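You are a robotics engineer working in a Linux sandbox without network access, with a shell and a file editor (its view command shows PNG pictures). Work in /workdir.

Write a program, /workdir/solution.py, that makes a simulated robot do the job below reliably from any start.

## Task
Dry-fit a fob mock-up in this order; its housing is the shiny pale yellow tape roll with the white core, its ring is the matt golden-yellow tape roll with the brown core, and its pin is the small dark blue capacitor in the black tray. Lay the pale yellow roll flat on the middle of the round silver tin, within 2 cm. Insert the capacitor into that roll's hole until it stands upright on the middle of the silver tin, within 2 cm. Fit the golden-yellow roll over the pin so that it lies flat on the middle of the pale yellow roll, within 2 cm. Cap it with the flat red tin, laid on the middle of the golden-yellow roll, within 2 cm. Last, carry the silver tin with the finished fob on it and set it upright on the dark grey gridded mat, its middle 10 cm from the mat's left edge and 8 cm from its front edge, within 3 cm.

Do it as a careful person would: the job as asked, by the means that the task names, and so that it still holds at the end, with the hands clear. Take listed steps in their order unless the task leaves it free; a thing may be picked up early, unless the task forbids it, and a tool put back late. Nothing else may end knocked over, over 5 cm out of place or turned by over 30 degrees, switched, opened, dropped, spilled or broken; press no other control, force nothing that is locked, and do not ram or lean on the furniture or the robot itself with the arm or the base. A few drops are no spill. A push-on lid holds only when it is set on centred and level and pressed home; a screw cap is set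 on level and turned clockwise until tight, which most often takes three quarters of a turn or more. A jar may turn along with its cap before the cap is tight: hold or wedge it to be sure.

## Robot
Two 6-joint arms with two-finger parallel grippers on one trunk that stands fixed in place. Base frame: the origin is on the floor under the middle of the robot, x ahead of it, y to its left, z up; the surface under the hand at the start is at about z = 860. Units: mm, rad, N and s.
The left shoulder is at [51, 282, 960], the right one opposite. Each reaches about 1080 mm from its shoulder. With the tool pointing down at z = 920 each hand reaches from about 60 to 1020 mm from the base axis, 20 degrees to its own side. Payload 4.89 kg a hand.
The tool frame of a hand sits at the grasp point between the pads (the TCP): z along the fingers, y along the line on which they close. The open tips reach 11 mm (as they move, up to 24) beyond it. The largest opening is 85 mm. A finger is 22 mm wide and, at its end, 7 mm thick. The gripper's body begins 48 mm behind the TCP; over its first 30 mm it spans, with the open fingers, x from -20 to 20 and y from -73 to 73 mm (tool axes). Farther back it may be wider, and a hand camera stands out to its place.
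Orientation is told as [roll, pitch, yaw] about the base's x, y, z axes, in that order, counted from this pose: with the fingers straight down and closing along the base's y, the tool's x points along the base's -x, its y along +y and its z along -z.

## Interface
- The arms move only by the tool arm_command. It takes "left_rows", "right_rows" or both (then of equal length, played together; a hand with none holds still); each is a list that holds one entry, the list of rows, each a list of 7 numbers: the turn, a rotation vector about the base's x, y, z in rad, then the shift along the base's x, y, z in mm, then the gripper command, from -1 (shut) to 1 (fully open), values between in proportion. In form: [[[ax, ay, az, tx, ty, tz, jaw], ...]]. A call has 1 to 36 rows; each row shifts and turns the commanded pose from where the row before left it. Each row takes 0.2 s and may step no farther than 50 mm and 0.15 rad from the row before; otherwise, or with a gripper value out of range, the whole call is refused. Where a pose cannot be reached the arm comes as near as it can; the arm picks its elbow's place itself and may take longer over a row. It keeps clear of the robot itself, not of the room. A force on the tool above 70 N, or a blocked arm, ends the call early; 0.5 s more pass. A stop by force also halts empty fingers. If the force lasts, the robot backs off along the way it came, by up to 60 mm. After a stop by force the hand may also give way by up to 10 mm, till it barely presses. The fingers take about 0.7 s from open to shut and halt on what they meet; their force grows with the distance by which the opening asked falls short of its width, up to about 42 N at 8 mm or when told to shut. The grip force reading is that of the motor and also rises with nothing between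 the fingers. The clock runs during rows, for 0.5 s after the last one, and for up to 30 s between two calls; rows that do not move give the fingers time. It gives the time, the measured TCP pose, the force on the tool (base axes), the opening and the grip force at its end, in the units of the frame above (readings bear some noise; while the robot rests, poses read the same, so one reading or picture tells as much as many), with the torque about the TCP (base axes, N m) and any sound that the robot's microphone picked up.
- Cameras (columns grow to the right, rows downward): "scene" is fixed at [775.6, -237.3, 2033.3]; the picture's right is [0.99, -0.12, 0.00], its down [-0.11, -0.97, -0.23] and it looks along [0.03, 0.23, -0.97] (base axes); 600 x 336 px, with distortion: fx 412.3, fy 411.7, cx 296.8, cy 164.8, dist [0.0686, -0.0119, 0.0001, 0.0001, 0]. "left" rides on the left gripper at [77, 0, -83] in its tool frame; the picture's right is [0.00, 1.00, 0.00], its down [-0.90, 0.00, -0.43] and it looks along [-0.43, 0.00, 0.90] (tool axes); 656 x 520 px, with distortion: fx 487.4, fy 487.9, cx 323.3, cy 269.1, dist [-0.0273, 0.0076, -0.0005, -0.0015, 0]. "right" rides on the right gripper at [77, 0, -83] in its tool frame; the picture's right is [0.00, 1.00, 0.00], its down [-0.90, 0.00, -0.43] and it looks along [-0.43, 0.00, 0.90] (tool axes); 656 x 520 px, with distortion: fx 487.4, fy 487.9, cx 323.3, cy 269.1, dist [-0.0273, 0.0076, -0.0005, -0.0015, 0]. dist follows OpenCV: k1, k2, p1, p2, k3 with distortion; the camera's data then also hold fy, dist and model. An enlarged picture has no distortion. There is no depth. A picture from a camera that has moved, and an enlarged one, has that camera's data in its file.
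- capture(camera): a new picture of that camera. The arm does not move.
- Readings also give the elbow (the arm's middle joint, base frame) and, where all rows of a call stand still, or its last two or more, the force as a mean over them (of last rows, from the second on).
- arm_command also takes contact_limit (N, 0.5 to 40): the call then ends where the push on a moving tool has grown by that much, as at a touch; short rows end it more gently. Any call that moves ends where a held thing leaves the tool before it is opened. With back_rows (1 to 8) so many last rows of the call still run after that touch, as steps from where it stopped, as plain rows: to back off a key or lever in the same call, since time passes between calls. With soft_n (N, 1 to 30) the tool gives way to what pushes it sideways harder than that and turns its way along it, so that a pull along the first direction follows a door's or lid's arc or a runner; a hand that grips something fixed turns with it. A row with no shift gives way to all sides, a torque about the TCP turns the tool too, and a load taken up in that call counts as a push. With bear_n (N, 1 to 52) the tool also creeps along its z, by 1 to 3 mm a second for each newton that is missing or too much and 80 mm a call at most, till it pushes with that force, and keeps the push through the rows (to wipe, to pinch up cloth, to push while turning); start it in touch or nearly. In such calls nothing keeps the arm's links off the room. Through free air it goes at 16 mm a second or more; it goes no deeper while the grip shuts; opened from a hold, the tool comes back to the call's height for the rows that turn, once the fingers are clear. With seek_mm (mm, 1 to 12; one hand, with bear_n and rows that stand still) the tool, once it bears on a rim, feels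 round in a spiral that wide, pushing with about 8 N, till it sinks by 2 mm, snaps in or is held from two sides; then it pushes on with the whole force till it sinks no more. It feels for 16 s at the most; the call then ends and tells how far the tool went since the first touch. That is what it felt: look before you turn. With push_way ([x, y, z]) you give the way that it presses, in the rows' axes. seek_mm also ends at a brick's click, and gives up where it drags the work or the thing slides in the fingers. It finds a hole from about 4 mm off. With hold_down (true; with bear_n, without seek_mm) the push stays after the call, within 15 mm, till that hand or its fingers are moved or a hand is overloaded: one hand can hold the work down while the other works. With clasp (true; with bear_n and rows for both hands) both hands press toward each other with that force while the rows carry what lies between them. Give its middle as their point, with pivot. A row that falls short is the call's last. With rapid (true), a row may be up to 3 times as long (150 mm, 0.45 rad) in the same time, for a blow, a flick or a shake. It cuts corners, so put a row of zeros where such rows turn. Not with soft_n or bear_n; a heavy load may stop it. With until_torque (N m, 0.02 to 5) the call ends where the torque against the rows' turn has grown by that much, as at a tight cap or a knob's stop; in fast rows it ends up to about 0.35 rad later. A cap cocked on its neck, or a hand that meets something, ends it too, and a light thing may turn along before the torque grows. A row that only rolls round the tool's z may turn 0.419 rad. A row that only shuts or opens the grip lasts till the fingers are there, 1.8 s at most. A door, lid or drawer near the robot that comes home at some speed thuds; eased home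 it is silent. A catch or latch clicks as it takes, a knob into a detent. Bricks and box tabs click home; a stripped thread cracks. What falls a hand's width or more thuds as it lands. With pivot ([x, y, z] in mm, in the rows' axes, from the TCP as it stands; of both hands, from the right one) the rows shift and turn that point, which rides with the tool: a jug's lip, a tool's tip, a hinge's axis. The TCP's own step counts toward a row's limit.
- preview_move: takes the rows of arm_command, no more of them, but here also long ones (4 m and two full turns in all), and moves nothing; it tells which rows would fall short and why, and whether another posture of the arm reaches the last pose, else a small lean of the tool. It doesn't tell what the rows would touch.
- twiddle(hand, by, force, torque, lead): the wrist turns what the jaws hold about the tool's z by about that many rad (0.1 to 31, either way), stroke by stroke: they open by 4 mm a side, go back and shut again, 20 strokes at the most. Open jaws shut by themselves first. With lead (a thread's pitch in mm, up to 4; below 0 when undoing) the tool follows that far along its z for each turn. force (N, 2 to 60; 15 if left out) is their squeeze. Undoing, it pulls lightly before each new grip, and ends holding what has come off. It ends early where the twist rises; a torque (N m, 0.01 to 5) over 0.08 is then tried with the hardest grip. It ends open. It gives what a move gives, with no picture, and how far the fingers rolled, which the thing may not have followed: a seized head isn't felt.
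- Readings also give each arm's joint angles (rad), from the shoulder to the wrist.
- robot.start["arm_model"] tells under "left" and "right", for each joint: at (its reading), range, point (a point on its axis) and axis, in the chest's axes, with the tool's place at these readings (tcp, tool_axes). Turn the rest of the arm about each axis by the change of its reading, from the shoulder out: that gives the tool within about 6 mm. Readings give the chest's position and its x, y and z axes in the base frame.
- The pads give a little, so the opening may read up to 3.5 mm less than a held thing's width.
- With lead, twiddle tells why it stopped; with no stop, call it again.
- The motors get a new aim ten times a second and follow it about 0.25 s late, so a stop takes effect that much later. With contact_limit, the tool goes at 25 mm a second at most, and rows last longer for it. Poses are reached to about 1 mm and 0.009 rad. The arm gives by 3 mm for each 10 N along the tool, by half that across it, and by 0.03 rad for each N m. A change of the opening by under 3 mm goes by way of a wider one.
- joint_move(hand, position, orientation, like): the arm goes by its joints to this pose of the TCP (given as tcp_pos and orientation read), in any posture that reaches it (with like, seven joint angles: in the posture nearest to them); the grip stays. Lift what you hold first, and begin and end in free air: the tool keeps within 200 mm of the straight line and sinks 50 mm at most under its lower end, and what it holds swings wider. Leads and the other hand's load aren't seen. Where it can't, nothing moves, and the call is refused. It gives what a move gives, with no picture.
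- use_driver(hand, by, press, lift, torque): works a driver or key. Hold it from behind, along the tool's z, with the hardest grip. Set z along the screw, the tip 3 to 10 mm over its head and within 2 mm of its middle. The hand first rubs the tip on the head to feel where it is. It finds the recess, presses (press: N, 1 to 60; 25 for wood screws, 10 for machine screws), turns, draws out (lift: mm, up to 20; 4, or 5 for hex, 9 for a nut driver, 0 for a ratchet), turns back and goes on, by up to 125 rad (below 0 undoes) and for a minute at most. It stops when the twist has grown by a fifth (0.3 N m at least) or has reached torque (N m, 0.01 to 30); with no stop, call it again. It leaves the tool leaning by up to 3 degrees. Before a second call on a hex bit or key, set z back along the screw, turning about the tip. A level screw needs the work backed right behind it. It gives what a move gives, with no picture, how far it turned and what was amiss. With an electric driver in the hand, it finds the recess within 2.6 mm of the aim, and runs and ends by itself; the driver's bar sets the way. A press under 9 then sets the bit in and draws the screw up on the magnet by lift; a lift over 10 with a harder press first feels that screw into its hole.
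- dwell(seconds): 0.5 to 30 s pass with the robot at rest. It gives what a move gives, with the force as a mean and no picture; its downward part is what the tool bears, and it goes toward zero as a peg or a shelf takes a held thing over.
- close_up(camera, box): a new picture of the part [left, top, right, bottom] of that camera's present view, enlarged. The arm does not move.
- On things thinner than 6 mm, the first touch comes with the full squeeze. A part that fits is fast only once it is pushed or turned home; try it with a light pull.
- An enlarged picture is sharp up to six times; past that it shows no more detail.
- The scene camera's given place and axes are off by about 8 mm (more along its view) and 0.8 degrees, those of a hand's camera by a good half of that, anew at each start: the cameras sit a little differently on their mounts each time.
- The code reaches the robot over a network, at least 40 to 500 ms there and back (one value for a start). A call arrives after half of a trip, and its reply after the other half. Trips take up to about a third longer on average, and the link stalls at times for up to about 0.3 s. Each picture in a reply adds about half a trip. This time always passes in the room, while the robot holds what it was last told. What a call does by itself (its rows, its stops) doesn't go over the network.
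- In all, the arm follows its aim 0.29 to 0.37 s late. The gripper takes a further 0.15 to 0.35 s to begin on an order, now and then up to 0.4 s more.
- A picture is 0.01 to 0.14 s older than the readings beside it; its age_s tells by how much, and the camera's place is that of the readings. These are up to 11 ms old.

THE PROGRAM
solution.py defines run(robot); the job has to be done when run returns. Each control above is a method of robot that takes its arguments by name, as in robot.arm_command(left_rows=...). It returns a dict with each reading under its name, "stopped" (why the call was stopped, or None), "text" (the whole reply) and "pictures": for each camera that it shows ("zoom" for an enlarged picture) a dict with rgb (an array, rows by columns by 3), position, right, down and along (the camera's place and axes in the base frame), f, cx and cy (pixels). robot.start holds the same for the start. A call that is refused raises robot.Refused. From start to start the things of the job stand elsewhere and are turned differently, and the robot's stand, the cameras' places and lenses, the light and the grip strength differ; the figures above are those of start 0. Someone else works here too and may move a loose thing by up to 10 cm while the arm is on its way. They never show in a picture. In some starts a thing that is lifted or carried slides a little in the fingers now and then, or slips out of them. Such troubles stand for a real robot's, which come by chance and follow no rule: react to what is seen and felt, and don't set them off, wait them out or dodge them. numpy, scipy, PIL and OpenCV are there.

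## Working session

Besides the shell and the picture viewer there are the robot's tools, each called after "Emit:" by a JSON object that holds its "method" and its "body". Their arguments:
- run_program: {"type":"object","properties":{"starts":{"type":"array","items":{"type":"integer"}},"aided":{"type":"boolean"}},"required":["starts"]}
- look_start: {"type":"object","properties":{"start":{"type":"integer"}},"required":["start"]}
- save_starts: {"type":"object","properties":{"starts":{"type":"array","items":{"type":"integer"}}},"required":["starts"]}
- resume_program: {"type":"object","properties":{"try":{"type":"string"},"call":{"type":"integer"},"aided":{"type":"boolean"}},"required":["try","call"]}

Start 0 reads:
clock: 0.0
left_tcp_pos: [550.7, 253.6, 1124.0]
left_orientation: [0.0, 0.0, 0.0]
left_wrist_force: [0.5, 0.7, 0.4]
left_wrist_torque: [0.05, -0.01, 0.03]
left_gripper_width: 85.0
left_grasp_force: 0.0
left_joint angles: [0.065, 0.021, 0.0, 1.599, 1.62, 1.571, 0.065]
left_elbow: [66.6, 413.6, 1386.9]
right_tcp_pos: [563.0, -233.6, 1122.8]
right_orientation: [0.0, 0.0, 0.0]
right_wrist_force: [-0.8, 0.3, 0.3]
right_wrist_torque: [-0.02, 0.03, 0.01]
right_gripper_width: 85.3
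right_grasp_force: 0.1
right_joint angles: [0.103, 0.066, 0.0, 1.553, 1.62, 1.571, 0.103]
right_elbow: [88.2, -411.2, 1384.1]
chest position: [-0.0, 0.0, 959.8]
chest axes: [[1.0, -0.0002, 0.0], [0.0002, 1.0, 0.0], [0.0, 0.0, 1.0]]
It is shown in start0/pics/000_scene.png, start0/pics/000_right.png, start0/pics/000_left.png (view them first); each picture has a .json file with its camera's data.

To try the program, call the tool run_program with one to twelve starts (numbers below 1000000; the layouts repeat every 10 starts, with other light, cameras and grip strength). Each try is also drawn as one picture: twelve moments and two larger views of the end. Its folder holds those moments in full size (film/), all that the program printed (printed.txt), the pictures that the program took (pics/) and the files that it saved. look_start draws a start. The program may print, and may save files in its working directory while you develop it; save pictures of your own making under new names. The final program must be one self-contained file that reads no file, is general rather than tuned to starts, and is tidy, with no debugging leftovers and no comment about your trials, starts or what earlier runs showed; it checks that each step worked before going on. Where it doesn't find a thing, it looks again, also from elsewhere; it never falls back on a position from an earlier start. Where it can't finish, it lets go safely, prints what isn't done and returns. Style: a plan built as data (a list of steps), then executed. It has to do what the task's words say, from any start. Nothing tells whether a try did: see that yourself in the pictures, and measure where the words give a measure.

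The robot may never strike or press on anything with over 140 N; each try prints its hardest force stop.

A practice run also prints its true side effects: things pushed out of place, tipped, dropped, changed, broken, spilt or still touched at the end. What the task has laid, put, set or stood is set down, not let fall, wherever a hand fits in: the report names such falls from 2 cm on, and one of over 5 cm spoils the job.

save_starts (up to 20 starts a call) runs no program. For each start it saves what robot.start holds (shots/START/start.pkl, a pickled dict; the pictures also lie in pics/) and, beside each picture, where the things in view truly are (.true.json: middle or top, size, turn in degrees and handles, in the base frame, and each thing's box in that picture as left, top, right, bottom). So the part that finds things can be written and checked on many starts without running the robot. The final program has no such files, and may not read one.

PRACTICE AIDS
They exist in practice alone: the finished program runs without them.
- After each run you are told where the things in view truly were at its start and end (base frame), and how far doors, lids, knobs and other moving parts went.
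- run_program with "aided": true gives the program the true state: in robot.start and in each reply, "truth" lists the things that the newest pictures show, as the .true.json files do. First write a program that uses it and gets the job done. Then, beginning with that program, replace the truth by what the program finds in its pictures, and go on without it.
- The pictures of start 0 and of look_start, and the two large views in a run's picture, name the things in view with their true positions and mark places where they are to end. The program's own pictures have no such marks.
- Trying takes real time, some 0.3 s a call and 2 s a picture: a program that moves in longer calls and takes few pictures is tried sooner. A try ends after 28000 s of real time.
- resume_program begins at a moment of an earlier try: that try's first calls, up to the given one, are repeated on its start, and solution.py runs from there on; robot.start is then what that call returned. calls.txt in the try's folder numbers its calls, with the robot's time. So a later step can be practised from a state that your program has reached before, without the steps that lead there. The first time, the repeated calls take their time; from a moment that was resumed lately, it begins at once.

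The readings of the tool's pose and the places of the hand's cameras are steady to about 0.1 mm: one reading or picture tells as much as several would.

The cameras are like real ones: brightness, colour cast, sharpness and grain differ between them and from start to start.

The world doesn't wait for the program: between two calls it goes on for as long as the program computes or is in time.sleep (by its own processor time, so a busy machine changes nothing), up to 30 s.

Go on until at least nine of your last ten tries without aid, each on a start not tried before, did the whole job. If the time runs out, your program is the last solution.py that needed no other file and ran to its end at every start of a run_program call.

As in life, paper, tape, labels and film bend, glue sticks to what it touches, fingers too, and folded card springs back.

```bash
cd /workdir; ls -laR . | head -50; cat start0/pics/*.json; nproc; free -g; python3 -c "import cv2, scipy, numpy; print(cv2.__version__, scipy.__version__, numpy.__version__)"
```

```text
.:
total 16
drwxr-xr-x  4 agent agent 4096 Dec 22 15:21 .
drwxr-xr-x 22 root  root  4096 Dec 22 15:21 ..
drwxr-xr-x  2 agent agent 4096 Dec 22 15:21 pics
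drwxr-xr-x  3 agent agent 4096 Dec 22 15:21 start0

./pics:
total 8
drwxr-xr-x 2 agent agent 4096 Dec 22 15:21 .
drwxr-xr-x 4 agent agent 4096 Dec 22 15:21 ..

./start0:
total 12
drwxr-xr-x 3 agent agent 4096 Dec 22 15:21 .
drwxr-xr-x 4 agent agent 4096 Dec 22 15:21 ..
drwxr-xr-x 2 agent agent 4096 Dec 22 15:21 pics

./start0/pics:
total 1064
drwxr-xr-x 2 agent agent   4096 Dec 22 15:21 .
drwxr-xr-x 3 agent agent   4096 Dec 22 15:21 ..
-rw-r--r-- 1 agent agent    274 Jan  1  1970 000_left.json
-rw-r--r-- 1 agent agent 358139 Jan  1  1970 000_left.png
-rw-r--r-- 1 agent agent    275 Jan  1  1970 000_right.json
-rw-r--r-- 1 agent agent 394438 Jan  1  1970 000_right.png
-rw-r--r-- 1 agent agent    273 Jan  1  1970 000_scene.json
-rw-r--r-- 1 agent agent 309002 Jan  1  1970 000_scene.png
{"position": [474.3, 253.6, 1206.3], "right": [-0.0006, 1.0, -0.002], "down": [0.9032, 0.0014, 0.4292], "along": [0.4292, -0.0016, -0.9032], "f": 487.4, "cx": 323.3, "cy": 269.1, "fy": 487.9, "dist": [-0.0273, 0.0076, -0.0005, -0.0015, 0], "model": "radial", "age_s": 0.029}{"position": [485.8, -233.8, 1206.1], "right": [0.0001, 1.0, -0.0015], "down": [0.9035, 0.0006, 0.4287], "along": [0.4287, -0.0014, -0.9035], "f": 487.4, "cx": 323.3, "cy": 269.1, "fy": 487.9, "dist": [-0.0273, 0.0076, -0.0005, -0.0015, 0], "model": "radial", "age_s": 0.026}{"position": [775.6, -237.3, 2033.3], "right": [0.9931, -0.1169, 0.0], "down": [-0.1137, -0.966, -0.232], "along": [0.0271, 0.2304, -0.9727], "f": 412.3, "cx": 296.8, "cy": 164.8, "fy": 411.7, "dist": [0.0686, -0.0119, 0.0001, 0.0001, 0], "model": "radial", "age_s": 0.033}2
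               total        used        free      shared  buff/cache   available
Mem:               3           0           3           0           0           3
Swap:              0           0           0
4.12.0 1.16.1 2.3.5
```

View /workdir/start0/pics/000_scene.png

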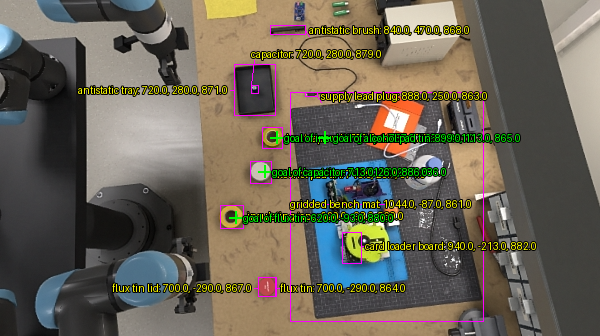

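View /workdir/start0/pics/000_right.png

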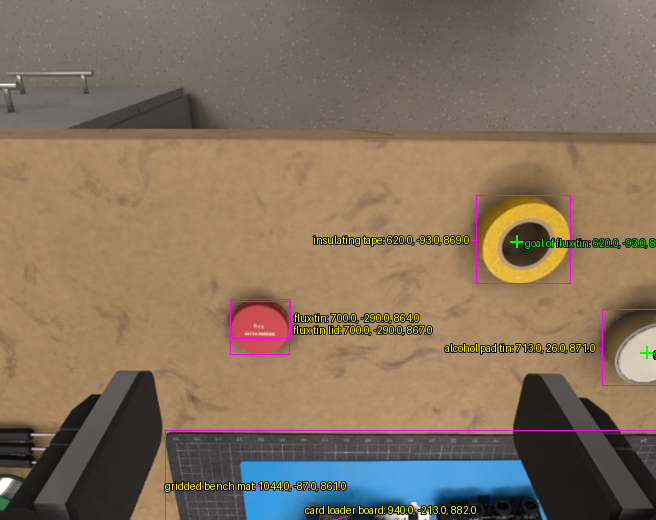

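View /workdir/start0/pics/000_left.png

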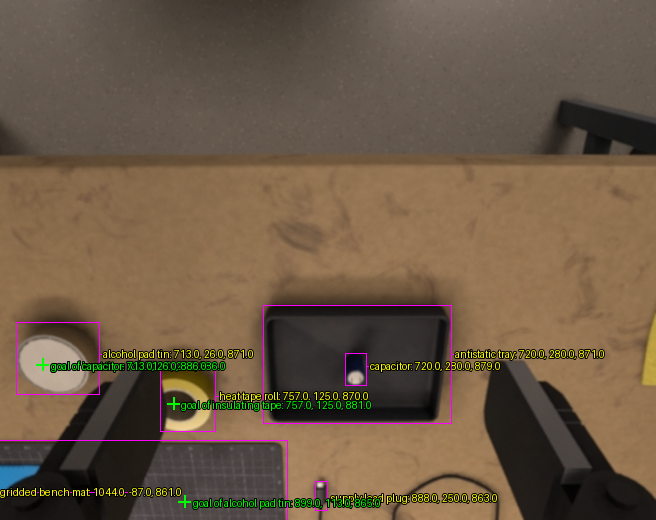

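Emit:
{"method": "save_starts", "body": {"starts": [0,1,2,3,4,5,6,7,8,9,10,11,12,13,14,15,16,17,18,19]}}

```text
shots/0: start.pkl, pics/000_scene.true.json, pics/000_right.true.json, pics/000_left.true.json
shots/1: start.pkl, pics/000_scene.true.json, pics/000_right.true.json, pics/000_left.true.json
shots/2: start.pkl, pics/000_scene.true.json, pics/000_right.true.json, pics/000_left.true.json
shots/3: start.pkl, pics/000_scene.true.json, pics/000_right.true.json, pics/000_left.true.json
shots/4: start.pkl, pics/000_scene.true.json, pics/000_right.true.json, pics/000_left.true.json
shots/5: start.pkl, pics/000_scene.true.json, pics/000_right.true.json, pics/000_left.true.json
shots/6: start.pkl, pics/000_scene.true.json, pics/000_right.true.json, pics/000_left.true.json
shots/7: start.pkl, pics/000_scene.true.json, pics/000_right.true.json, pics/000_left.true.json
shots/8: start.pkl, pics/000_scene.true.json, pics/000_right.true.json, pics/000_left.true.json
shots/9: start.pkl, pics/000_scene.true.json, pics/000_right.true.json, pics/000_left.true.json
shots/10: start.pkl, pics/000_scene.true.json, pics/000_right.true.json, pics/000_left.true.json
shots/11: start.pkl, pics/000_scene.true.json, pics/000_right.true.json, pics/000_left.true.json
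shots/12: start.pkl, pics/000_scene.true.json, pics/000_right.true.json, pics/000_left.true.json
shots/13: start.pkl, pics/000_scene.true.json, pics/000_right.true.json, pics/000_left.true.json
shots/14: start.pkl, pics/000_scene.true.json, pics/000_right.true.json, pics/000_left.true.json
shots/15: start.pkl, pics/000_scene.true.json, pics/000_right.true.json, pics/000_left.true.json
shots/16: start.pkl, pics/000_scene.true.json, pics/000_right.true.json, pics/000_left.true.json
shots/17: start.pkl, pics/000_scene.true.json, pics/000_right.true.json, pics/000_left.true.json
shots/18: start.pkl, pics/000_scene.true.json, pics/000_right.true.json, pics/000_left.true.json
shots/19: start.pkl, pics/000_scene.true.json, pics/000_right.true.json, pics/000_left.true.json
```

```bash
cd /workdir; ls -R shots/0; cat shots/0/pics/000_scene.true.json; echo; cat shots/0/pics/000_left.true.json; echo; python3 -c "
import pickle
d=pickle.load(open('shots/0/start.pkl','rb'))
for k,v in d.items():
    if k=='pictures':
        for c,p in v.items():
            print(c,{a:(b.shape if a=='rgb' else b) for a,b in p.items()})
    else: print(k,repr(v))
"
```

```text
shots/0:
pics
start.pkl

shots/0/pics:
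000_left.json
000_left.png
000_left.true.json
000_right.json
000_right.png
000_right.true.json
000_scene.json
000_scene.png
000_scene.true.json
{"time_s": 0.0, "things": [{"name": "heat tape roll", "centre": [757.0, 125.0, 870.0], "size": [58.0, 58.0, 20.0], "yaw": -82.0, "tilt": 0, "foot_top_z": [860.0, 880.0], "box": [262, 127, 282, 148]}, {"name": "alcohol pad tin", "centre": [713.0, 26.0, 871.0], "size": [60.0, 58.0, 23.0], "yaw": -83.0, "tilt": 0, "foot_top_z": [860.0, 883.0], "box": [250, 161, 271, 183]}, {"name": "capacitor", "centre": [720.0, 280.0, 879.0], "size": [15.0, 15.0, 31.0], "yaw": -90.0, "tilt": 0, "foot_top_z": [864.0, 895.0], "box": [251, 85, 258, 93]}, {"name": "insulating tape", "centre": [620.0, -93.0, 869.0], "size": [62.0, 62.0, 19.0], "yaw": 167.0, "tilt": 0, "foot_top_z": [860.0, 879.0], "box": [220, 205, 243, 228]}, {"name": "flux tin", "centre": [700.0, -290.0, 864.0], "size": [48.0, 48.0, 8.0], "yaw": -90.0, "tilt": 0, "foot_top_z": [860.0, 868.0], "box": [258, 277, 276, 296]}, {"name": "gridded bench mat", "centre": [1044.0, -87.0, 861.0], "size": [600.0, 450.0, 2.0], "yaw": -90.0, "tilt": 0, "foot_top_z": [860.0, 862.0], "box": [290, 92, 483, 321]}, {"name": "flux tin lid", "centre": [700.0, -290.0, 867.0], "size": [46.0, 46.0, 7.0], "yaw": -90.0, "tilt": 0, "foot_top_z": [864.0, 870.0], "box": [258, 277, 275, 296]}, {"name": "antistatic tray", "centre": [720.0, 280.0, 871.0], "size": [150.0, 110.0, 22.0], "yaw": -90.0, "tilt": 0, "foot_top_z": [860.0, 882.0], "box": [234, 64, 275, 115]}, {"name": "supply lead plug", "centre": [888.0, 250.0, 863.0], "size": [12.0, 7.0, 38.0], "yaw": -90.0, "tilt": 90, "foot_top_z": [860.0, 867.0], "box": [305, 92, 317, 96]}, {"name": "antistatic brush", "centre": [840.0, 470.0, 868.0], "size": [110.0, 12.0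, 17.0], "yaw": 0.0, "tilt": 0, "foot_top_z": [860.0, 877.0], "box": [270, 25, 305, 34]}, {"name": "card loader board", "centre": [940.0, -213.0, 882.0], "size": [83.0, 34.0, 6.0], "yaw": -88.0, "tilt": 0, "foot_top_z": [879.0, 885.0], "box": [342, 232, 361, 263]}]}
{"time_s": 0.0, "things": [{"name": "heat tape roll", "centre": [757.0, 125.0, 870.0], "size": [58.0, 58.0, 20.0], "yaw": -82.0, "tilt": 0, "foot_top_z": [860.0, 880.0], "box": [160, 364, 215, 431]}, {"name": "alcohol pad tin", "centre": [713.0, 26.0, 871.0], "size": [60.0, 58.0, 23.0], "yaw": -83.0, "tilt": 0, "foot_top_z": [860.0, 883.0], "box": [16, 322, 99, 394]}, {"name": "capacitor", "centre": [720.0, 280.0, 879.0], "size": [15.0, 15.0, 31.0], "yaw": -90.0, "tilt": 0, "foot_top_z": [864.0, 895.0], "box": [345, 353, 366, 385]}, {"name": "insulating tape", "centre": [620.0, -93.0, 869.0], "size": [62.0, 62.0, 19.0], "yaw": 167.0, "tilt": 0, "foot_top_z": [860.0, 879.0]}, {"name": "flux tin", "centre": [700.0, -290.0, 864.0], "size": [48.0, 48.0, 8.0], "yaw": -90.0, "tilt": 0, "foot_top_z": [860.0, 868.0]}, {"name": "gridded bench mat", "centre": [1044.0, -87.0, 861.0], "size": [600.0, 450.0, 2.0], "yaw": -90.0, "tilt": 0, "foot_top_z": [860.0, 862.0], "box": [-18, 440, 287, 541]}, {"name": "flux tin lid", "centre": [700.0, -290.0, 867.0], "size": [46.0, 46.0, 7.0], "yaw": -90.0, "tilt": 0, "foot_top_z": [864.0, 870.0]}, {"name": "antistatic tray", "centre": [720.0, 280.0, 871.0], "size": [150.0, 110.0, 22.0], "yaw": -90.0, "tilt": 0, "foot_top_z": [860.0, 882.0], "box": [263, 305, 451, 423]}, {"name": "supply lead plug", "centre": [888.0, 250.0, 863.0], "size": [12.0, 7.0, 38.0], "yaw": -90.0, "tilt": 90, "foot_top_z": [860.0, 867.0], "box": [315, 481, 327, 510]}, {"name": "antistatic brush", "centre": [840.0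, 470.0, 868.0], "size": [110.0, 12.0, 17.0], "yaw": 0.0, "tilt": 0, "foot_top_z": [860.0, 877.0]}, {"name": "card loader board", "centre": [940.0, -213.0, 882.0], "size": [83.0, 34.0, 6.0], "yaw": -88.0, "tilt": 0, "foot_top_z": [879.0, 885.0]}]}
stopped None
text 'clock: 0.0\nleft_tcp_pos: [550.7, 253.6, 1124.0]\nleft_orientation: [0.0, 0.0, 0.0]\nleft_wrist_force: [0.5, 0.7, 0.4]\nleft_wrist_torque: [0.05, -0.01, 0.03]\nleft_gripper_width: 85.0\nleft_grasp_force: 0.0\nleft_joint angles: [0.065, 0.021, 0.0, 1.599, 1.62, 1.571, 0.065]\nleft_elbow: [66.6, 413.6, 1386.9]\nright_tcp_pos: [563.0, -233.6, 1122.8]\nright_orientation: [0.0, 0.0, 0.0]\nright_wrist_force: [-0.8, 0.3, 0.3]\nright_wrist_torque: [-0.02, 0.03, 0.01]\nright_gripper_width: 85.3\nright_grasp_force: 0.1\nright_joint angles: [0.103, 0.066, 0.0, 1.553, 1.62, 1.571, 0.103]\nright_elbow: [88.2, -411.2, 1384.1]\nchest position: [-0.0, 0.0, 959.8]\nchest axes: [[1.0, -0.0002, 0.0], [0.0002, 1.0, 0.0], [0.0, 0.0, 1.0]]'
clock 0.0
left_tcp_pos [550.7, 253.6, 1124.0]
left_orientation [0.0, 0.0, 0.0]
left_wrist_force [0.5, 0.7, 0.4]
left_wrist_torque [0.05, -0.01, 0.03]
left_gripper_width 85.0
left_grasp_force 0.0
left_joint angles [0.065, 0.021, 0.0, 1.599, 1.62, 1.571, 0.065]
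left_elbow [66.6, 413.6, 1386.9]
right_tcp_pos [563.0, -233.6, 1122.8]
right_orientation [0.0, 0.0, 0.0]
right_wrist_force [-0.8, 0.3, 0.3]
right_wrist_torque [-0.02, 0.03, 0.01]
right_gripper_width 85.3
right_grasp_force 0.1
right_joint angles [0.103, 0.066, 0.0, 1.553, 1.62, 1.571, 0.103]
right_elbow [88.2, -411.2, 1384.1]
chest position [-0.0, 0.0, 959.8]
chest axes [[1.0, -0.0002, 0.0], [0.0002, 1.0, 0.0], [0.0, 0.0, 1.0]]
scene {'position': array([ 775.6, -237.3, 2033.3]), 'right': array([ 0.9931, -0.1169,  0.    ]), 'down': array([-0.1137, -0.966 , -0.232 ]), 'along': array([ 0.0271,  0.2304, -0.9727]), 'f': 412.3, 'cx': 296.8, 'cy': 164.8, 'fy': 411.7, 'dist': array([ 0.0686, -0.0119,  0.0001,  0.0001,  0.    ]), 'model': 'radial', 'age_s': 0.033, 'rgb': (336, 600, 3)}
right {'position': array([ 485.8, -233.8, 1206.1]), 'right': array([ 1.0e-04,  1.0e+00, -1.5e-03]), 'down': array([9.035e-01, 6.000e-04, 4.287e-01]), 'along': array([ 0.4287, -0.0014, -0.9035]), 'f': 487.4, 'cx': 323.3, 'cy': 269.1, 'fy': 487.9, 'dist': array([-0.0273,  0.0076, -0.0005, -0.0015,  0.    ]), 'model': 'radial', 'age_s': 0.026, 'rgb': (520, 656, 3)}
left {'position': array([ 474.3,  253.6, 1206.3]), 'right': array([-6.e-04,  1.e+00, -2.e-03]), 'down': array([0.9032, 0.0014, 0.4292]), 'along': array([ 0.4292, -0.0016, -0.9032]), 'f': 487.4, 'cx': 323.3, 'cy': 269.1, 'fy': 487.9, 'dist': array([-0.0273,  0.0076, -0.0005, -0.0015,  0.    ]), 'model': 'radial', 'age_s': 0.029, 'rgb': (520, 656, 3)}
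arm_model {'left': {'at': [0.06458, 0.02042, 0.0, 1.5982, 1.61914, 1.57045, 0.06458], 'range': [[-2.96706, 2.96706], [-1.65806, 1.95477], [0.0, 0.0], [0.03491, 2.86234], [-1.15192, 4.76475], [-2.96706, 2.96706], [-3.05433, 3.05433]], 'point': [[60.0, 420.0, 0.0], [51.1, 282.3, 0.0], [51.1, 282.3, 0.0], [68.2, 412.4, 424.9], [459.0, 387.2, 406.1], [450.8, 260.4, 406.1], [550.6, 253.9, 306.2]], 'axis': [[0.0, 0.0, -1.0], [0.0646, 0.9979, 0.0], [0.0, 0.0, 0.0], [0.0646, 0.9979, 0.0], [-0.0646, -0.9979, 0.0], [0.9979, -0.0646, 0.0003], [-0.0003, 0.0004, 1.0]], 'slides': [False, False, False, False, False, False, False], 'tcp': [550.7, 253.9, 164.1], 'tool_axes': [[-1.0, 0.0, -0.0003], [0.0, 1.0, -0.0004], [0.0003, -0.0004, -1.0]]}, 'right': {'at': [0.10263, 0.06632, 0.0, 1.55317, 1.61949, 1.5708, 0.10297], 'range': [[-2.96706, 2.96706], [-1.65806, 1.95477], [0.0, 0.0], [0.03491, 2.86234], [-1.15192, 4.76475], [-2.96706, 2.96706], [-3.05433, 3.05433]], 'point': [[60.0, -420.0, 0.0], [45.9, -282.7, 0.0], [45.9, -282.7, 0.0], [87.3, -410.2, 424.1], [476.7, -370.0, 405.0], [463.7, -243.7, 405.0], [563.2, -233.4, 305.0]], 'axis': [[0.0, 0.0, 1.0], [-0.1025, 0.9947, 0.0], [0.0, 0.0, 0.0], [-0.1025, 0.9947, 0.0], [0.1025, -0.9947, 0.0], [-0.9947, -0.1025, 0.0], [0.0, 0.0, -1.0]], 'slides': [False, False, False, False, False, False, False], 'tcp': [563.2, -233.4, 162.9], 'tool_axes': [[-1.0, 0.0003, 0.0], [0.0003, 1.0, 0.0], [0.0, 0.0, -1.0]]}}
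```

```bash
cd /workdir; python3 -c "
import pickle,json
import numpy as np
from PIL import Image
for s in range(20):
    t=json.load(open(f'shots/{s}/pics/000_scene.true.json'))['things']
    d=pickle.load(open(f'shots/{s}/start.pkl','rb'))
    print('---',s,d['left_tcp_pos'],d['right_tcp_pos'],d['left_orientation'],d['pictures']['scene']['position'],d['pictures']['scene']['along'],d['pictures']['scene']['right'],d['pictures']['scene']['f'],d['pictures']['left']['f'],d['pictures']['scene']['rgb'].shape,d['pictures']['left']['rgb'].shape)
    for x in t:
        if s<10 or x['name'] in ('gridded bench mat','capacitor','heat tape roll'): print('   ',x['name'],x['centre'],x['size'],x['yaw'],x['tilt'],x['foot_top_z'])
for k in range(2):
  W=Image.new('RGB',(1800,336*4))
  for s in range(10):
    d=pickle.load(open(f'shots/{s+10*k}/start.pkl','rb'))
    W.paste(Image.fromarray(d['pictures']['scene']['rgb']),(600*(s%3),336*(s//3)))
  W.save(f'/tmp/m{k}.png')
"
```

```text
--- 0 [550.7, 253.6, 1124.0] [563.0, -233.6, 1122.8] [0.0, 0.0, 0.0] [ 775.6 -237.3 2033.3] [ 0.0271  0.2304 -0.9727] [ 0.9931 -0.1169  0.    ] 412.3 487.4 (336, 600, 3) (520, 656, 3)
    heat tape roll [757.0, 125.0, 870.0] [58.0, 58.0, 20.0] -82.0 0 [860.0, 880.0]
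    alcohol pad tin [713.0, 26.0, 871.0] [60.0, 58.0, 23.0] -83.0 0 [860.0, 883.0]
    capacitor [720.0, 280.0, 879.0] [15.0, 15.0, 31.0] -90.0 0 [864.0, 895.0]
    insulating tape [620.0, -93.0, 869.0] [62.0, 62.0, 19.0] 167.0 0 [860.0, 879.0]
    flux tin [700.0, -290.0, 864.0] [48.0, 48.0, 8.0] -90.0 0 [860.0, 868.0]
    gridded bench mat [1044.0, -87.0, 861.0] [600.0, 450.0, 2.0] -90.0 0 [860.0, 862.0]
    flux tin lid [700.0, -290.0, 867.0] [46.0, 46.0, 7.0] -90.0 0 [864.0, 870.0]
    antistatic tray [720.0, 280.0, 871.0] [150.0, 110.0, 22.0] -90.0 0 [860.0, 882.0]
    supply lead plug [888.0, 250.0, 863.0] [12.0, 7.0, 38.0] -90.0 90 [860.0, 867.0]
    antistatic brush [840.0, 470.0, 868.0] [110.0, 12.0, 17.0] 0.0 0 [860.0, 877.0]
    card loader board [940.0, -213.0, 882.0] [83.0, 34.0, 6.0] -88.0 0 [879.0, 885.0]
--- 1 [496.9, 259.6, 1139.6] [642.0, -298.9, 1097.0] [0.0, 0.0, 0.0] [ 867.7 -289.6 2025.9] [-0.2533  0.2586 -0.9322] [0.7144 0.6997 0.    ] 398.7 487.4 (336, 600, 3) (520, 656, 3)
    heat tape roll [565.0, -156.0, 870.0] [58.0, 58.0, 20.0] -150.0 0 [860.0, 880.0]
    alcohol pad tin [673.0, 64.0, 871.0] [60.0, 58.0, 23.0] 13.0 0 [860.0, 883.0]
    capacitor [670.0, 280.0, 879.0] [15.0, 15.0, 31.0] -90.0 0 [864.0, 895.0]
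    insulating tape [549.0, -54.0, 869.0] [62.0, 62.0, 19.0] -105.0 0 [860.0, 879.0]
    flux tin [650.0, -290.0, 864.0] [48.0, 48.0, 8.0] -90.0 0 [860.0, 868.0]
    gridded bench mat [994.0, -87.0, 861.0] [600.0, 450.0, 2.0] -90.0 0 [860.0, 862.0]
    flux tin lid [650.0, -290.0, 867.0] [46.0, 46.0, 7.0] -90.0 0 [864.0, 870.0]
    antistatic tray [670.0, 280.0, 871.0] [150.0, 110.0, 22.0] -90.0 0 [860.0, 882.0]
    card adapter [892.0, -204.0, 909.0] [24.0, 2.0, 11.0] -88.0 0 [903.0, 914.0]
    card loader board [890.0, -213.0, 882.0] [83.0, 34.0, 6.0] -88.0 0 [879.0, 885.0]Traceback (most recent call last):
  File "<string>", line 10, in <module>
    if s<10 or x['name'] in ('gridded bench mat','capacitor','heat tape roll'): print('   ',x['name'],x['centre'],x['size'],x['yaw'],x['tilt'],x['foot_top_z'])
                                                                                                                  ~^^^^^^^^
KeyError: 'size'
```

View /tmp/m0.png

```text
The path /tmp/m0.png does not exist. Please provide a valid path.
```

View /tmp/m1.png

```text
The path /tmp/m1.png does not exist. Please provide a valid path.
```

```bash
cd /workdir; python3 -c "
import pickle,json
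import numpy as np
from PIL import Image
for s in range(20):
    t=json.load(open(f'shots/{s}/pics/000_scene.true.json'))['things']
    d=pickle.load(open(f'shots/{s}/start.pkl','rb'))
    print('---',s,d['left_tcp_pos'],d['right_tcp_pos'],d['left_orientation'],d['pictures']['scene']['position'],d['pictures']['scene']['along'],d['pictures']['scene']['f'],d['pictures']['left']['f'],d['pictures']['scene']['rgb'].shape,d['pictures']['left']['rgb'].shape)
    for x in t:
        if (s<10 and x['name'] in ('heat tape roll','alcohol pad tin','capacitor','insulating tape','flux tin','gridded bench mat')) or (s>=10 and x['name'] in ('gridded bench mat','heat tape roll')): print('   ',x['name'],x.get('centre'),x.get('yaw'),x.get('tilt'),x.get('foot_top_z'))
for k in range(2):
  W=Image.new('RGB',(1800,336*4))
  for s in range(10):
    d=pickle.load(open(f'shots/{s+10*k}/start.pkl','rb'))
    W.paste(Image.fromarray(d['pictures']['scene']['rgb']),(600*(s%3),336*(s//3)))
  W.save(f'/tmp/m{k}.png')
"
```

```text
--- 0 [550.7, 253.6, 1124.0] [563.0, -233.6, 1122.8] [0.0, 0.0, 0.0] [ 775.6 -237.3 2033.3] [ 0.0271  0.2304 -0.9727] 412.3 487.4 (336, 600, 3) (520, 656, 3)
    heat tape roll [757.0, 125.0, 870.0] -82.0 0 [860.0, 880.0]
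    alcohol pad tin [713.0, 26.0, 871.0] -83.0 0 [860.0, 883.0]
    capacitor [720.0, 280.0, 879.0] -90.0 0 [864.0, 895.0]
    insulating tape [620.0, -93.0, 869.0] 167.0 0 [860.0, 879.0]
    flux tin [700.0, -290.0, 864.0] -90.0 0 [860.0, 868.0]
    gridded bench mat [1044.0, -87.0, 861.0] -90.0 0 [860.0, 862.0]
--- 1 [496.9, 259.6, 1139.6] [642.0, -298.9, 1097.0] [0.0, 0.0, 0.0] [ 867.7 -289.6 2025.9] [-0.2533  0.2586 -0.9322] 398.7 487.4 (336, 600, 3) (520, 656, 3)
    heat tape roll [565.0, -156.0, 870.0] -150.0 0 [860.0, 880.0]
    alcohol pad tin [673.0, 64.0, 871.0] 13.0 0 [860.0, 883.0]
    capacitor [670.0, 280.0, 879.0] -90.0 0 [864.0, 895.0]
    insulating tape [549.0, -54.0, 869.0] -105.0 0 [860.0, 879.0]
    flux tin [650.0, -290.0, 864.0] -90.0 0 [860.0, 868.0]
    gridded bench mat [994.0, -87.0, 861.0] -90.0 0 [860.0, 862.0]
--- 2 [583.8, 284.5, 1153.1] [512.2, -227.5, 1091.2] [0.0, 0.0, 0.0] [ 657.8   20.8 2008.4] [ 0.1676 -0.0052 -0.9858] 326.6 487.4 (336, 600, 3) (520, 656, 3)
    heat tape roll [727.0, -10.0, 870.0] 179.0 0 [860.0, 880.0]
    alcohol pad tin [720.0, 83.0, 871.0] -140.0 0 [860.0, 883.0]
    capacitor [770.0, 280.0, 879.0] -90.0 0 [864.0, 895.0]
    insulating tape [707.0, -210.0, 869.0] -22.0 0 [860.0, 879.0]
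    flux tin [750.0, -290.0, 864.0] -90.0 0 [860.0, 868.0]
    gridded bench mat [1094.0, -87.0, 861.0] -90.0 0 [860.0, 862.0]
--- 3 [592.8, 161.8, 1086.1] [527.3, -336.7, 1178.7] [0.0, 0.0, 0.0] [ 850.9 -306.8 2036.1] [-0.2267  0.1852 -0.9562] 384.2 487.4 (336, 600, 3) (520, 656, 3)
    heat tape roll [592.0, 90.0, 870.0] 63.0 0 [860.0, 880.0]
    alcohol pad tin [726.0, -16.0, 871.0] 90.0 0 [860.0, 883.0]
    capacitor [720.0, 230.0, 879.0] -90.0 0 [864.0, 895.0]
    insulating tape [697.0, -438.0, 869.0] 117.0 0 [860.0, 879.0]
    flux tin [700.0, -340.0, 864.0] -90.0 0 [860.0, 868.0]
    gridded bench mat [1044.0, -137.0, 861.0] -90.0 0 [860.0, 862.0]
--- 4 [538.6, 156.0, 1131.4] [540.3, -321.0, 1145.7] [0.0, 0.0, 0.0] [ 550.9   87.4 2012.1] [ 0.1267 -0.1754 -0.9763] 289.5 487.4 (336, 600, 3) (520, 656, 3)
    heat tape roll [732.0, -265.0, 870.0] 156.0 0 [860.0, 880.0]
    alcohol pad tin [724.0, 29.0, 871.0] 129.0 0 [860.0, 883.0]
    capacitor [720.0, 230.0, 879.0] -90.0 0 [864.0, 895.0]
    insulating tape [608.0, -140.0, 869.0] 16.0 0 [860.0, 879.0]
    flux tin [700.0, -340.0, 864.0] -90.0 0 [860.0, 868.0]
    gridded bench mat [1044.0, -137.0, 861.0] -90.0 0 [860.0, 862.0]
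--- 5 [638.5, 268.3, 1108.0] [495.9, -260.9, 1128.5] [0.0, 0.0, 0.0] [ 686.6 -141.9 2035. ] [ 0.0369  0.0601 -0.9975] 414.4 487.4 (336, 600, 3) (520, 656, 3)
    heat tape roll [543.0, -35.0, 870.0] -180.0 0 [860.0, 880.0]
    alcohol pad tin [649.0, 109.0, 871.0] -119.0 0 [860.0, 883.0]
    capacitor [670.0, 330.0, 879.0] -90.0 0 [864.0, 895.0]
    insulating tape [645.0, -364.0, 869.0] 56.0 0 [860.0, 879.0]
    flux tin [650.0, -240.0, 864.0] -90.0 0 [860.0, 868.0]
    gridded bench mat [994.0, -37.0, 861.0] -90.0 0 [860.0, 862.0]
--- 6 [532.3, 175.6, 1152.4] [681.7, -400.2, 1083.2] [0.0, 0.0, 0.0] [ 695.1   92.3 2049. ] [-0.0523 -0.1783 -0.9826] 311.1 487.4 (336, 600, 3) (520, 656, 3)
    heat tape roll [773.0, -190.0, 870.0] -74.0 0 [860.0, 880.0]
    alcohol pad tin [715.0, 77.0, 871.0] -136.0 0 [860.0, 883.0]
    capacitor [720.0, 280.0, 879.0] -90.0 0 [864.0, 895.0]
    insulating tape [584.0, -204.0, 869.0] -129.0 0 [860.0, 879.0]
    flux tin [700.0, -290.0, 864.0] -90.0 0 [860.0, 868.0]
    gridded bench mat [1044.0, -87.0, 861.0] -90.0 0 [860.0, 862.0]
--- 7 [585.8, 131.8, 1085.7] [484.1, -282.6, 1181.9] [0.0, 0.0, 0.0] [ 766.1   31.5 2062.1] [-0.0602 -0.1015 -0.993 ] 400.5 487.4 (336, 600, 3) (520, 656, 3)
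    heat tape roll [661.0, -10.0, 870.0] 64.0 0 [860.0, 880.0]
    alcohol pad tin [774.0, -107.0, 871.0] 55.0 0 [860.0, 883.0]
    capacitor [770.0, 230.0, 879.0] -90.0 0 [864.0, 895.0]
    insulating tape [628.0, -211.0, 869.0] -74.0 0 [860.0, 879.0]
    flux tin [750.0, -340.0, 864.0] -90.0 0 [860.0, 868.0]
    gridded bench mat [1094.0, -137.0, 861.0] -90.0 0 [860.0, 862.0]
--- 8 [469.6, 66.8, 1124.4] [552.1, -320.3, 1109.5] [0.0, 0.0, 0.0] [ 697.2  -27.6 2050.2] [ 0.0617 -0.1015 -0.9929] 325.7 487.4 (336, 600, 3) (520, 656, 3)
    heat tape roll [562.0, -305.0, 870.0] -14.0 0 [860.0, 880.0]
    alcohol pad tin [647.0, -102.0, 871.0] 109.0 0 [860.0, 883.0]
    capacitor [670.0, 230.0, 879.0] -90.0 0 [864.0, 895.0]
    insulating tape [662.0, -441.0, 869.0] -103.0 0 [860.0, 879.0]
    flux tin [650.0, -340.0, 864.0] -90.0 0 [860.0, 868.0]
    gridded bench mat [994.0, -137.0, 861.0] -90.0 0 [860.0, 862.0]
--- 9 [550.3, 106.7, 1128.7] [543.8, -339.4, 1105.3] [0.0, 0.0, 0.0] [ 819.6  100.7 2057.9] [-0.1001 -0.2297 -0.9681] 368.9 487.4 (336, 600, 3) (520, 656, 3)
    heat tape roll [674.0, -194.0, 870.0] -107.0 0 [860.0, 880.0]
    alcohol pad tin [680.0, 31.0, 871.0] -6.0 0 [860.0, 883.0]
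    capacitor [720.0, 230.0, 879.0] -90.0 0 [864.0, 895.0]
    insulating tape [580.0, -408.0, 869.0] 89.0 0 [860.0, 879.0]
    flux tin [700.0, -340.0, 864.0] -90.0 0 [860.0, 868.0]
    gridded bench mat [1044.0, -137.0, 861.0] -90.0 0 [860.0, 862.0]
--- 10 [524.6, 197.5, 1119.4] [537.3, -160.2, 1141.7] [0.0, 0.0, 0.0] [ 932.5  129.7 2029.5] [-0.1667 -0.2055 -0.9644] 452.4 487.4 (336, 600, 3) (520, 656, 3)
    heat tape roll [757.0, 125.0, 870.0] -82.0 0 [860.0, 880.0]
    gridded bench mat [1044.0, -87.0, 861.0] -90.0 0 [860.0, 862.0]
--- 11 [554.3, 283.1, 1171.9] [533.5, -171.9, 1178.2] [0.0, 0.0, 0.0] [ 757.4   60.9 2054.2] [-0.0315 -0.1184 -0.9925] 374.6 487.4 (336, 600, 3) (520, 656, 3)
    heat tape roll [565.0, -156.0, 870.0] -150.0 0 [860.0, 880.0]
    gridded bench mat [994.0, -87.0, 861.0] -90.0 0 [860.0, 862.0]
--- 12 [529.8, 183.4, 1164.2] [620.1, -200.7, 1097.8] [0.0, 0.0, 0.0] [ 753.   117.3 2014.6] [-0.0449 -0.1893 -0.9809] 321.2 487.4 (336, 600, 3) (520, 656, 3)
    heat tape roll [727.0, -10.0, 870.0] 179.0 0 [860.0, 880.0]
    gridded bench mat [1094.0, -87.0, 861.0] -90.0 0 [860.0, 862.0]
--- 13 [461.1, 111.1, 1174.1] [652.1, -357.1, 1116.3] [0.0, 0.0, 0.0] [ 833.5  281.9 1977.5] [-0.1008 -0.379  -0.9199] 381.3 487.4 (336, 600, 3) (520, 656, 3)
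    heat tape roll [592.0, 90.0, 870.0] 63.0 0 [860.0, 880.0]
    gridded bench mat [1044.0, -137.0, 861.0] -90.0 0 [860.0, 862.0]
--- 14 [541.5, 145.5, 1097.7] [635.5, -340.8, 1119.3] [0.0, 0.0, 0.0] [ 604.4  133.5 2015.6] [ 0.0575 -0.1985 -0.9784] 324.6 487.4 (336, 600, 3) (520, 656, 3)
    heat tape roll [732.0, -265.0, 870.0] 156.0 0 [860.0, 880.0]
    gridded bench mat [1044.0, -137.0, 861.0] -90.0 0 [860.0, 862.0]
--- 15 [580.2, 289.2, 1072.7] [586.5, -281.5, 1142.3] [0.0, 0.0, 0.0] [ 708.8   54.5 2038.1] [-0.0699 -0.085  -0.9939] 390.8 487.4 (336, 600, 3) (520, 656, 3)
    heat tape roll [543.0, -35.0, 870.0] -180.0 0 [860.0, 880.0]
    gridded bench mat [994.0, -37.0, 861.0] -90.0 0 [860.0, 862.0]
--- 16 [532.5, 175.3, 1078.3] [491.8, -268.9, 1180.9] [0.0, 0.0, 0.0] [ 850.   193.  2039.7] [-0.249  -0.1769 -0.9522] 419.5 487.4 (336, 600, 3) (520, 656, 3)
    heat tape roll [773.0, -190.0, 870.0] -74.0 0 [860.0, 880.0]
    gridded bench mat [1044.0, -87.0, 861.0] -90.0 0 [860.0, 862.0]
--- 17 [530.8, 180.0, 1174.5] [519.7, -209.5, 1086.0] [0.0, 0.0, 0.0] [ 710.8   65.  2051.5] [ 0.0246 -0.1606 -0.9867] 372.9 487.4 (336, 600, 3) (520, 656, 3)
    heat tape roll [661.0, -10.0, 870.0] 63.0 0 [860.0, 880.0]
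    gridded bench mat [1094.0, -137.0, 861.0] -90.0 0 [860.0, 862.0]
--- 18 [540.8, 147.5, 1122.4] [514.3, -381.0, 1079.4] [0.0, 0.0, 0.0] [ 649.8  -24.9 2045.5] [ 0.093  -0.0797 -0.9925] 301.4 487.4 (336, 600, 3) (520, 656, 3)
    heat tape roll [562.0, -305.0, 870.0] -14.0 0 [860.0, 880.0]
    gridded bench mat [994.0, -137.0, 861.0] -90.0 0 [860.0, 862.0]
--- 19 [537.1, 160.1, 1086.2] [498.8, -327.9, 1163.0] [0.0, 0.0, 0.0] [ 886.3  -63.6 2070.9] [-0.1838  0.034  -0.9824] 392.0 487.4 (336, 600, 3) (520, 656, 3)
    heat tape roll [674.0, -194.0, 870.0] -107.0 0 [860.0, 880.0]
    gridded bench mat [1044.0, -137.0, 861.0] -90.0 0 [860.0, 862.0]
```

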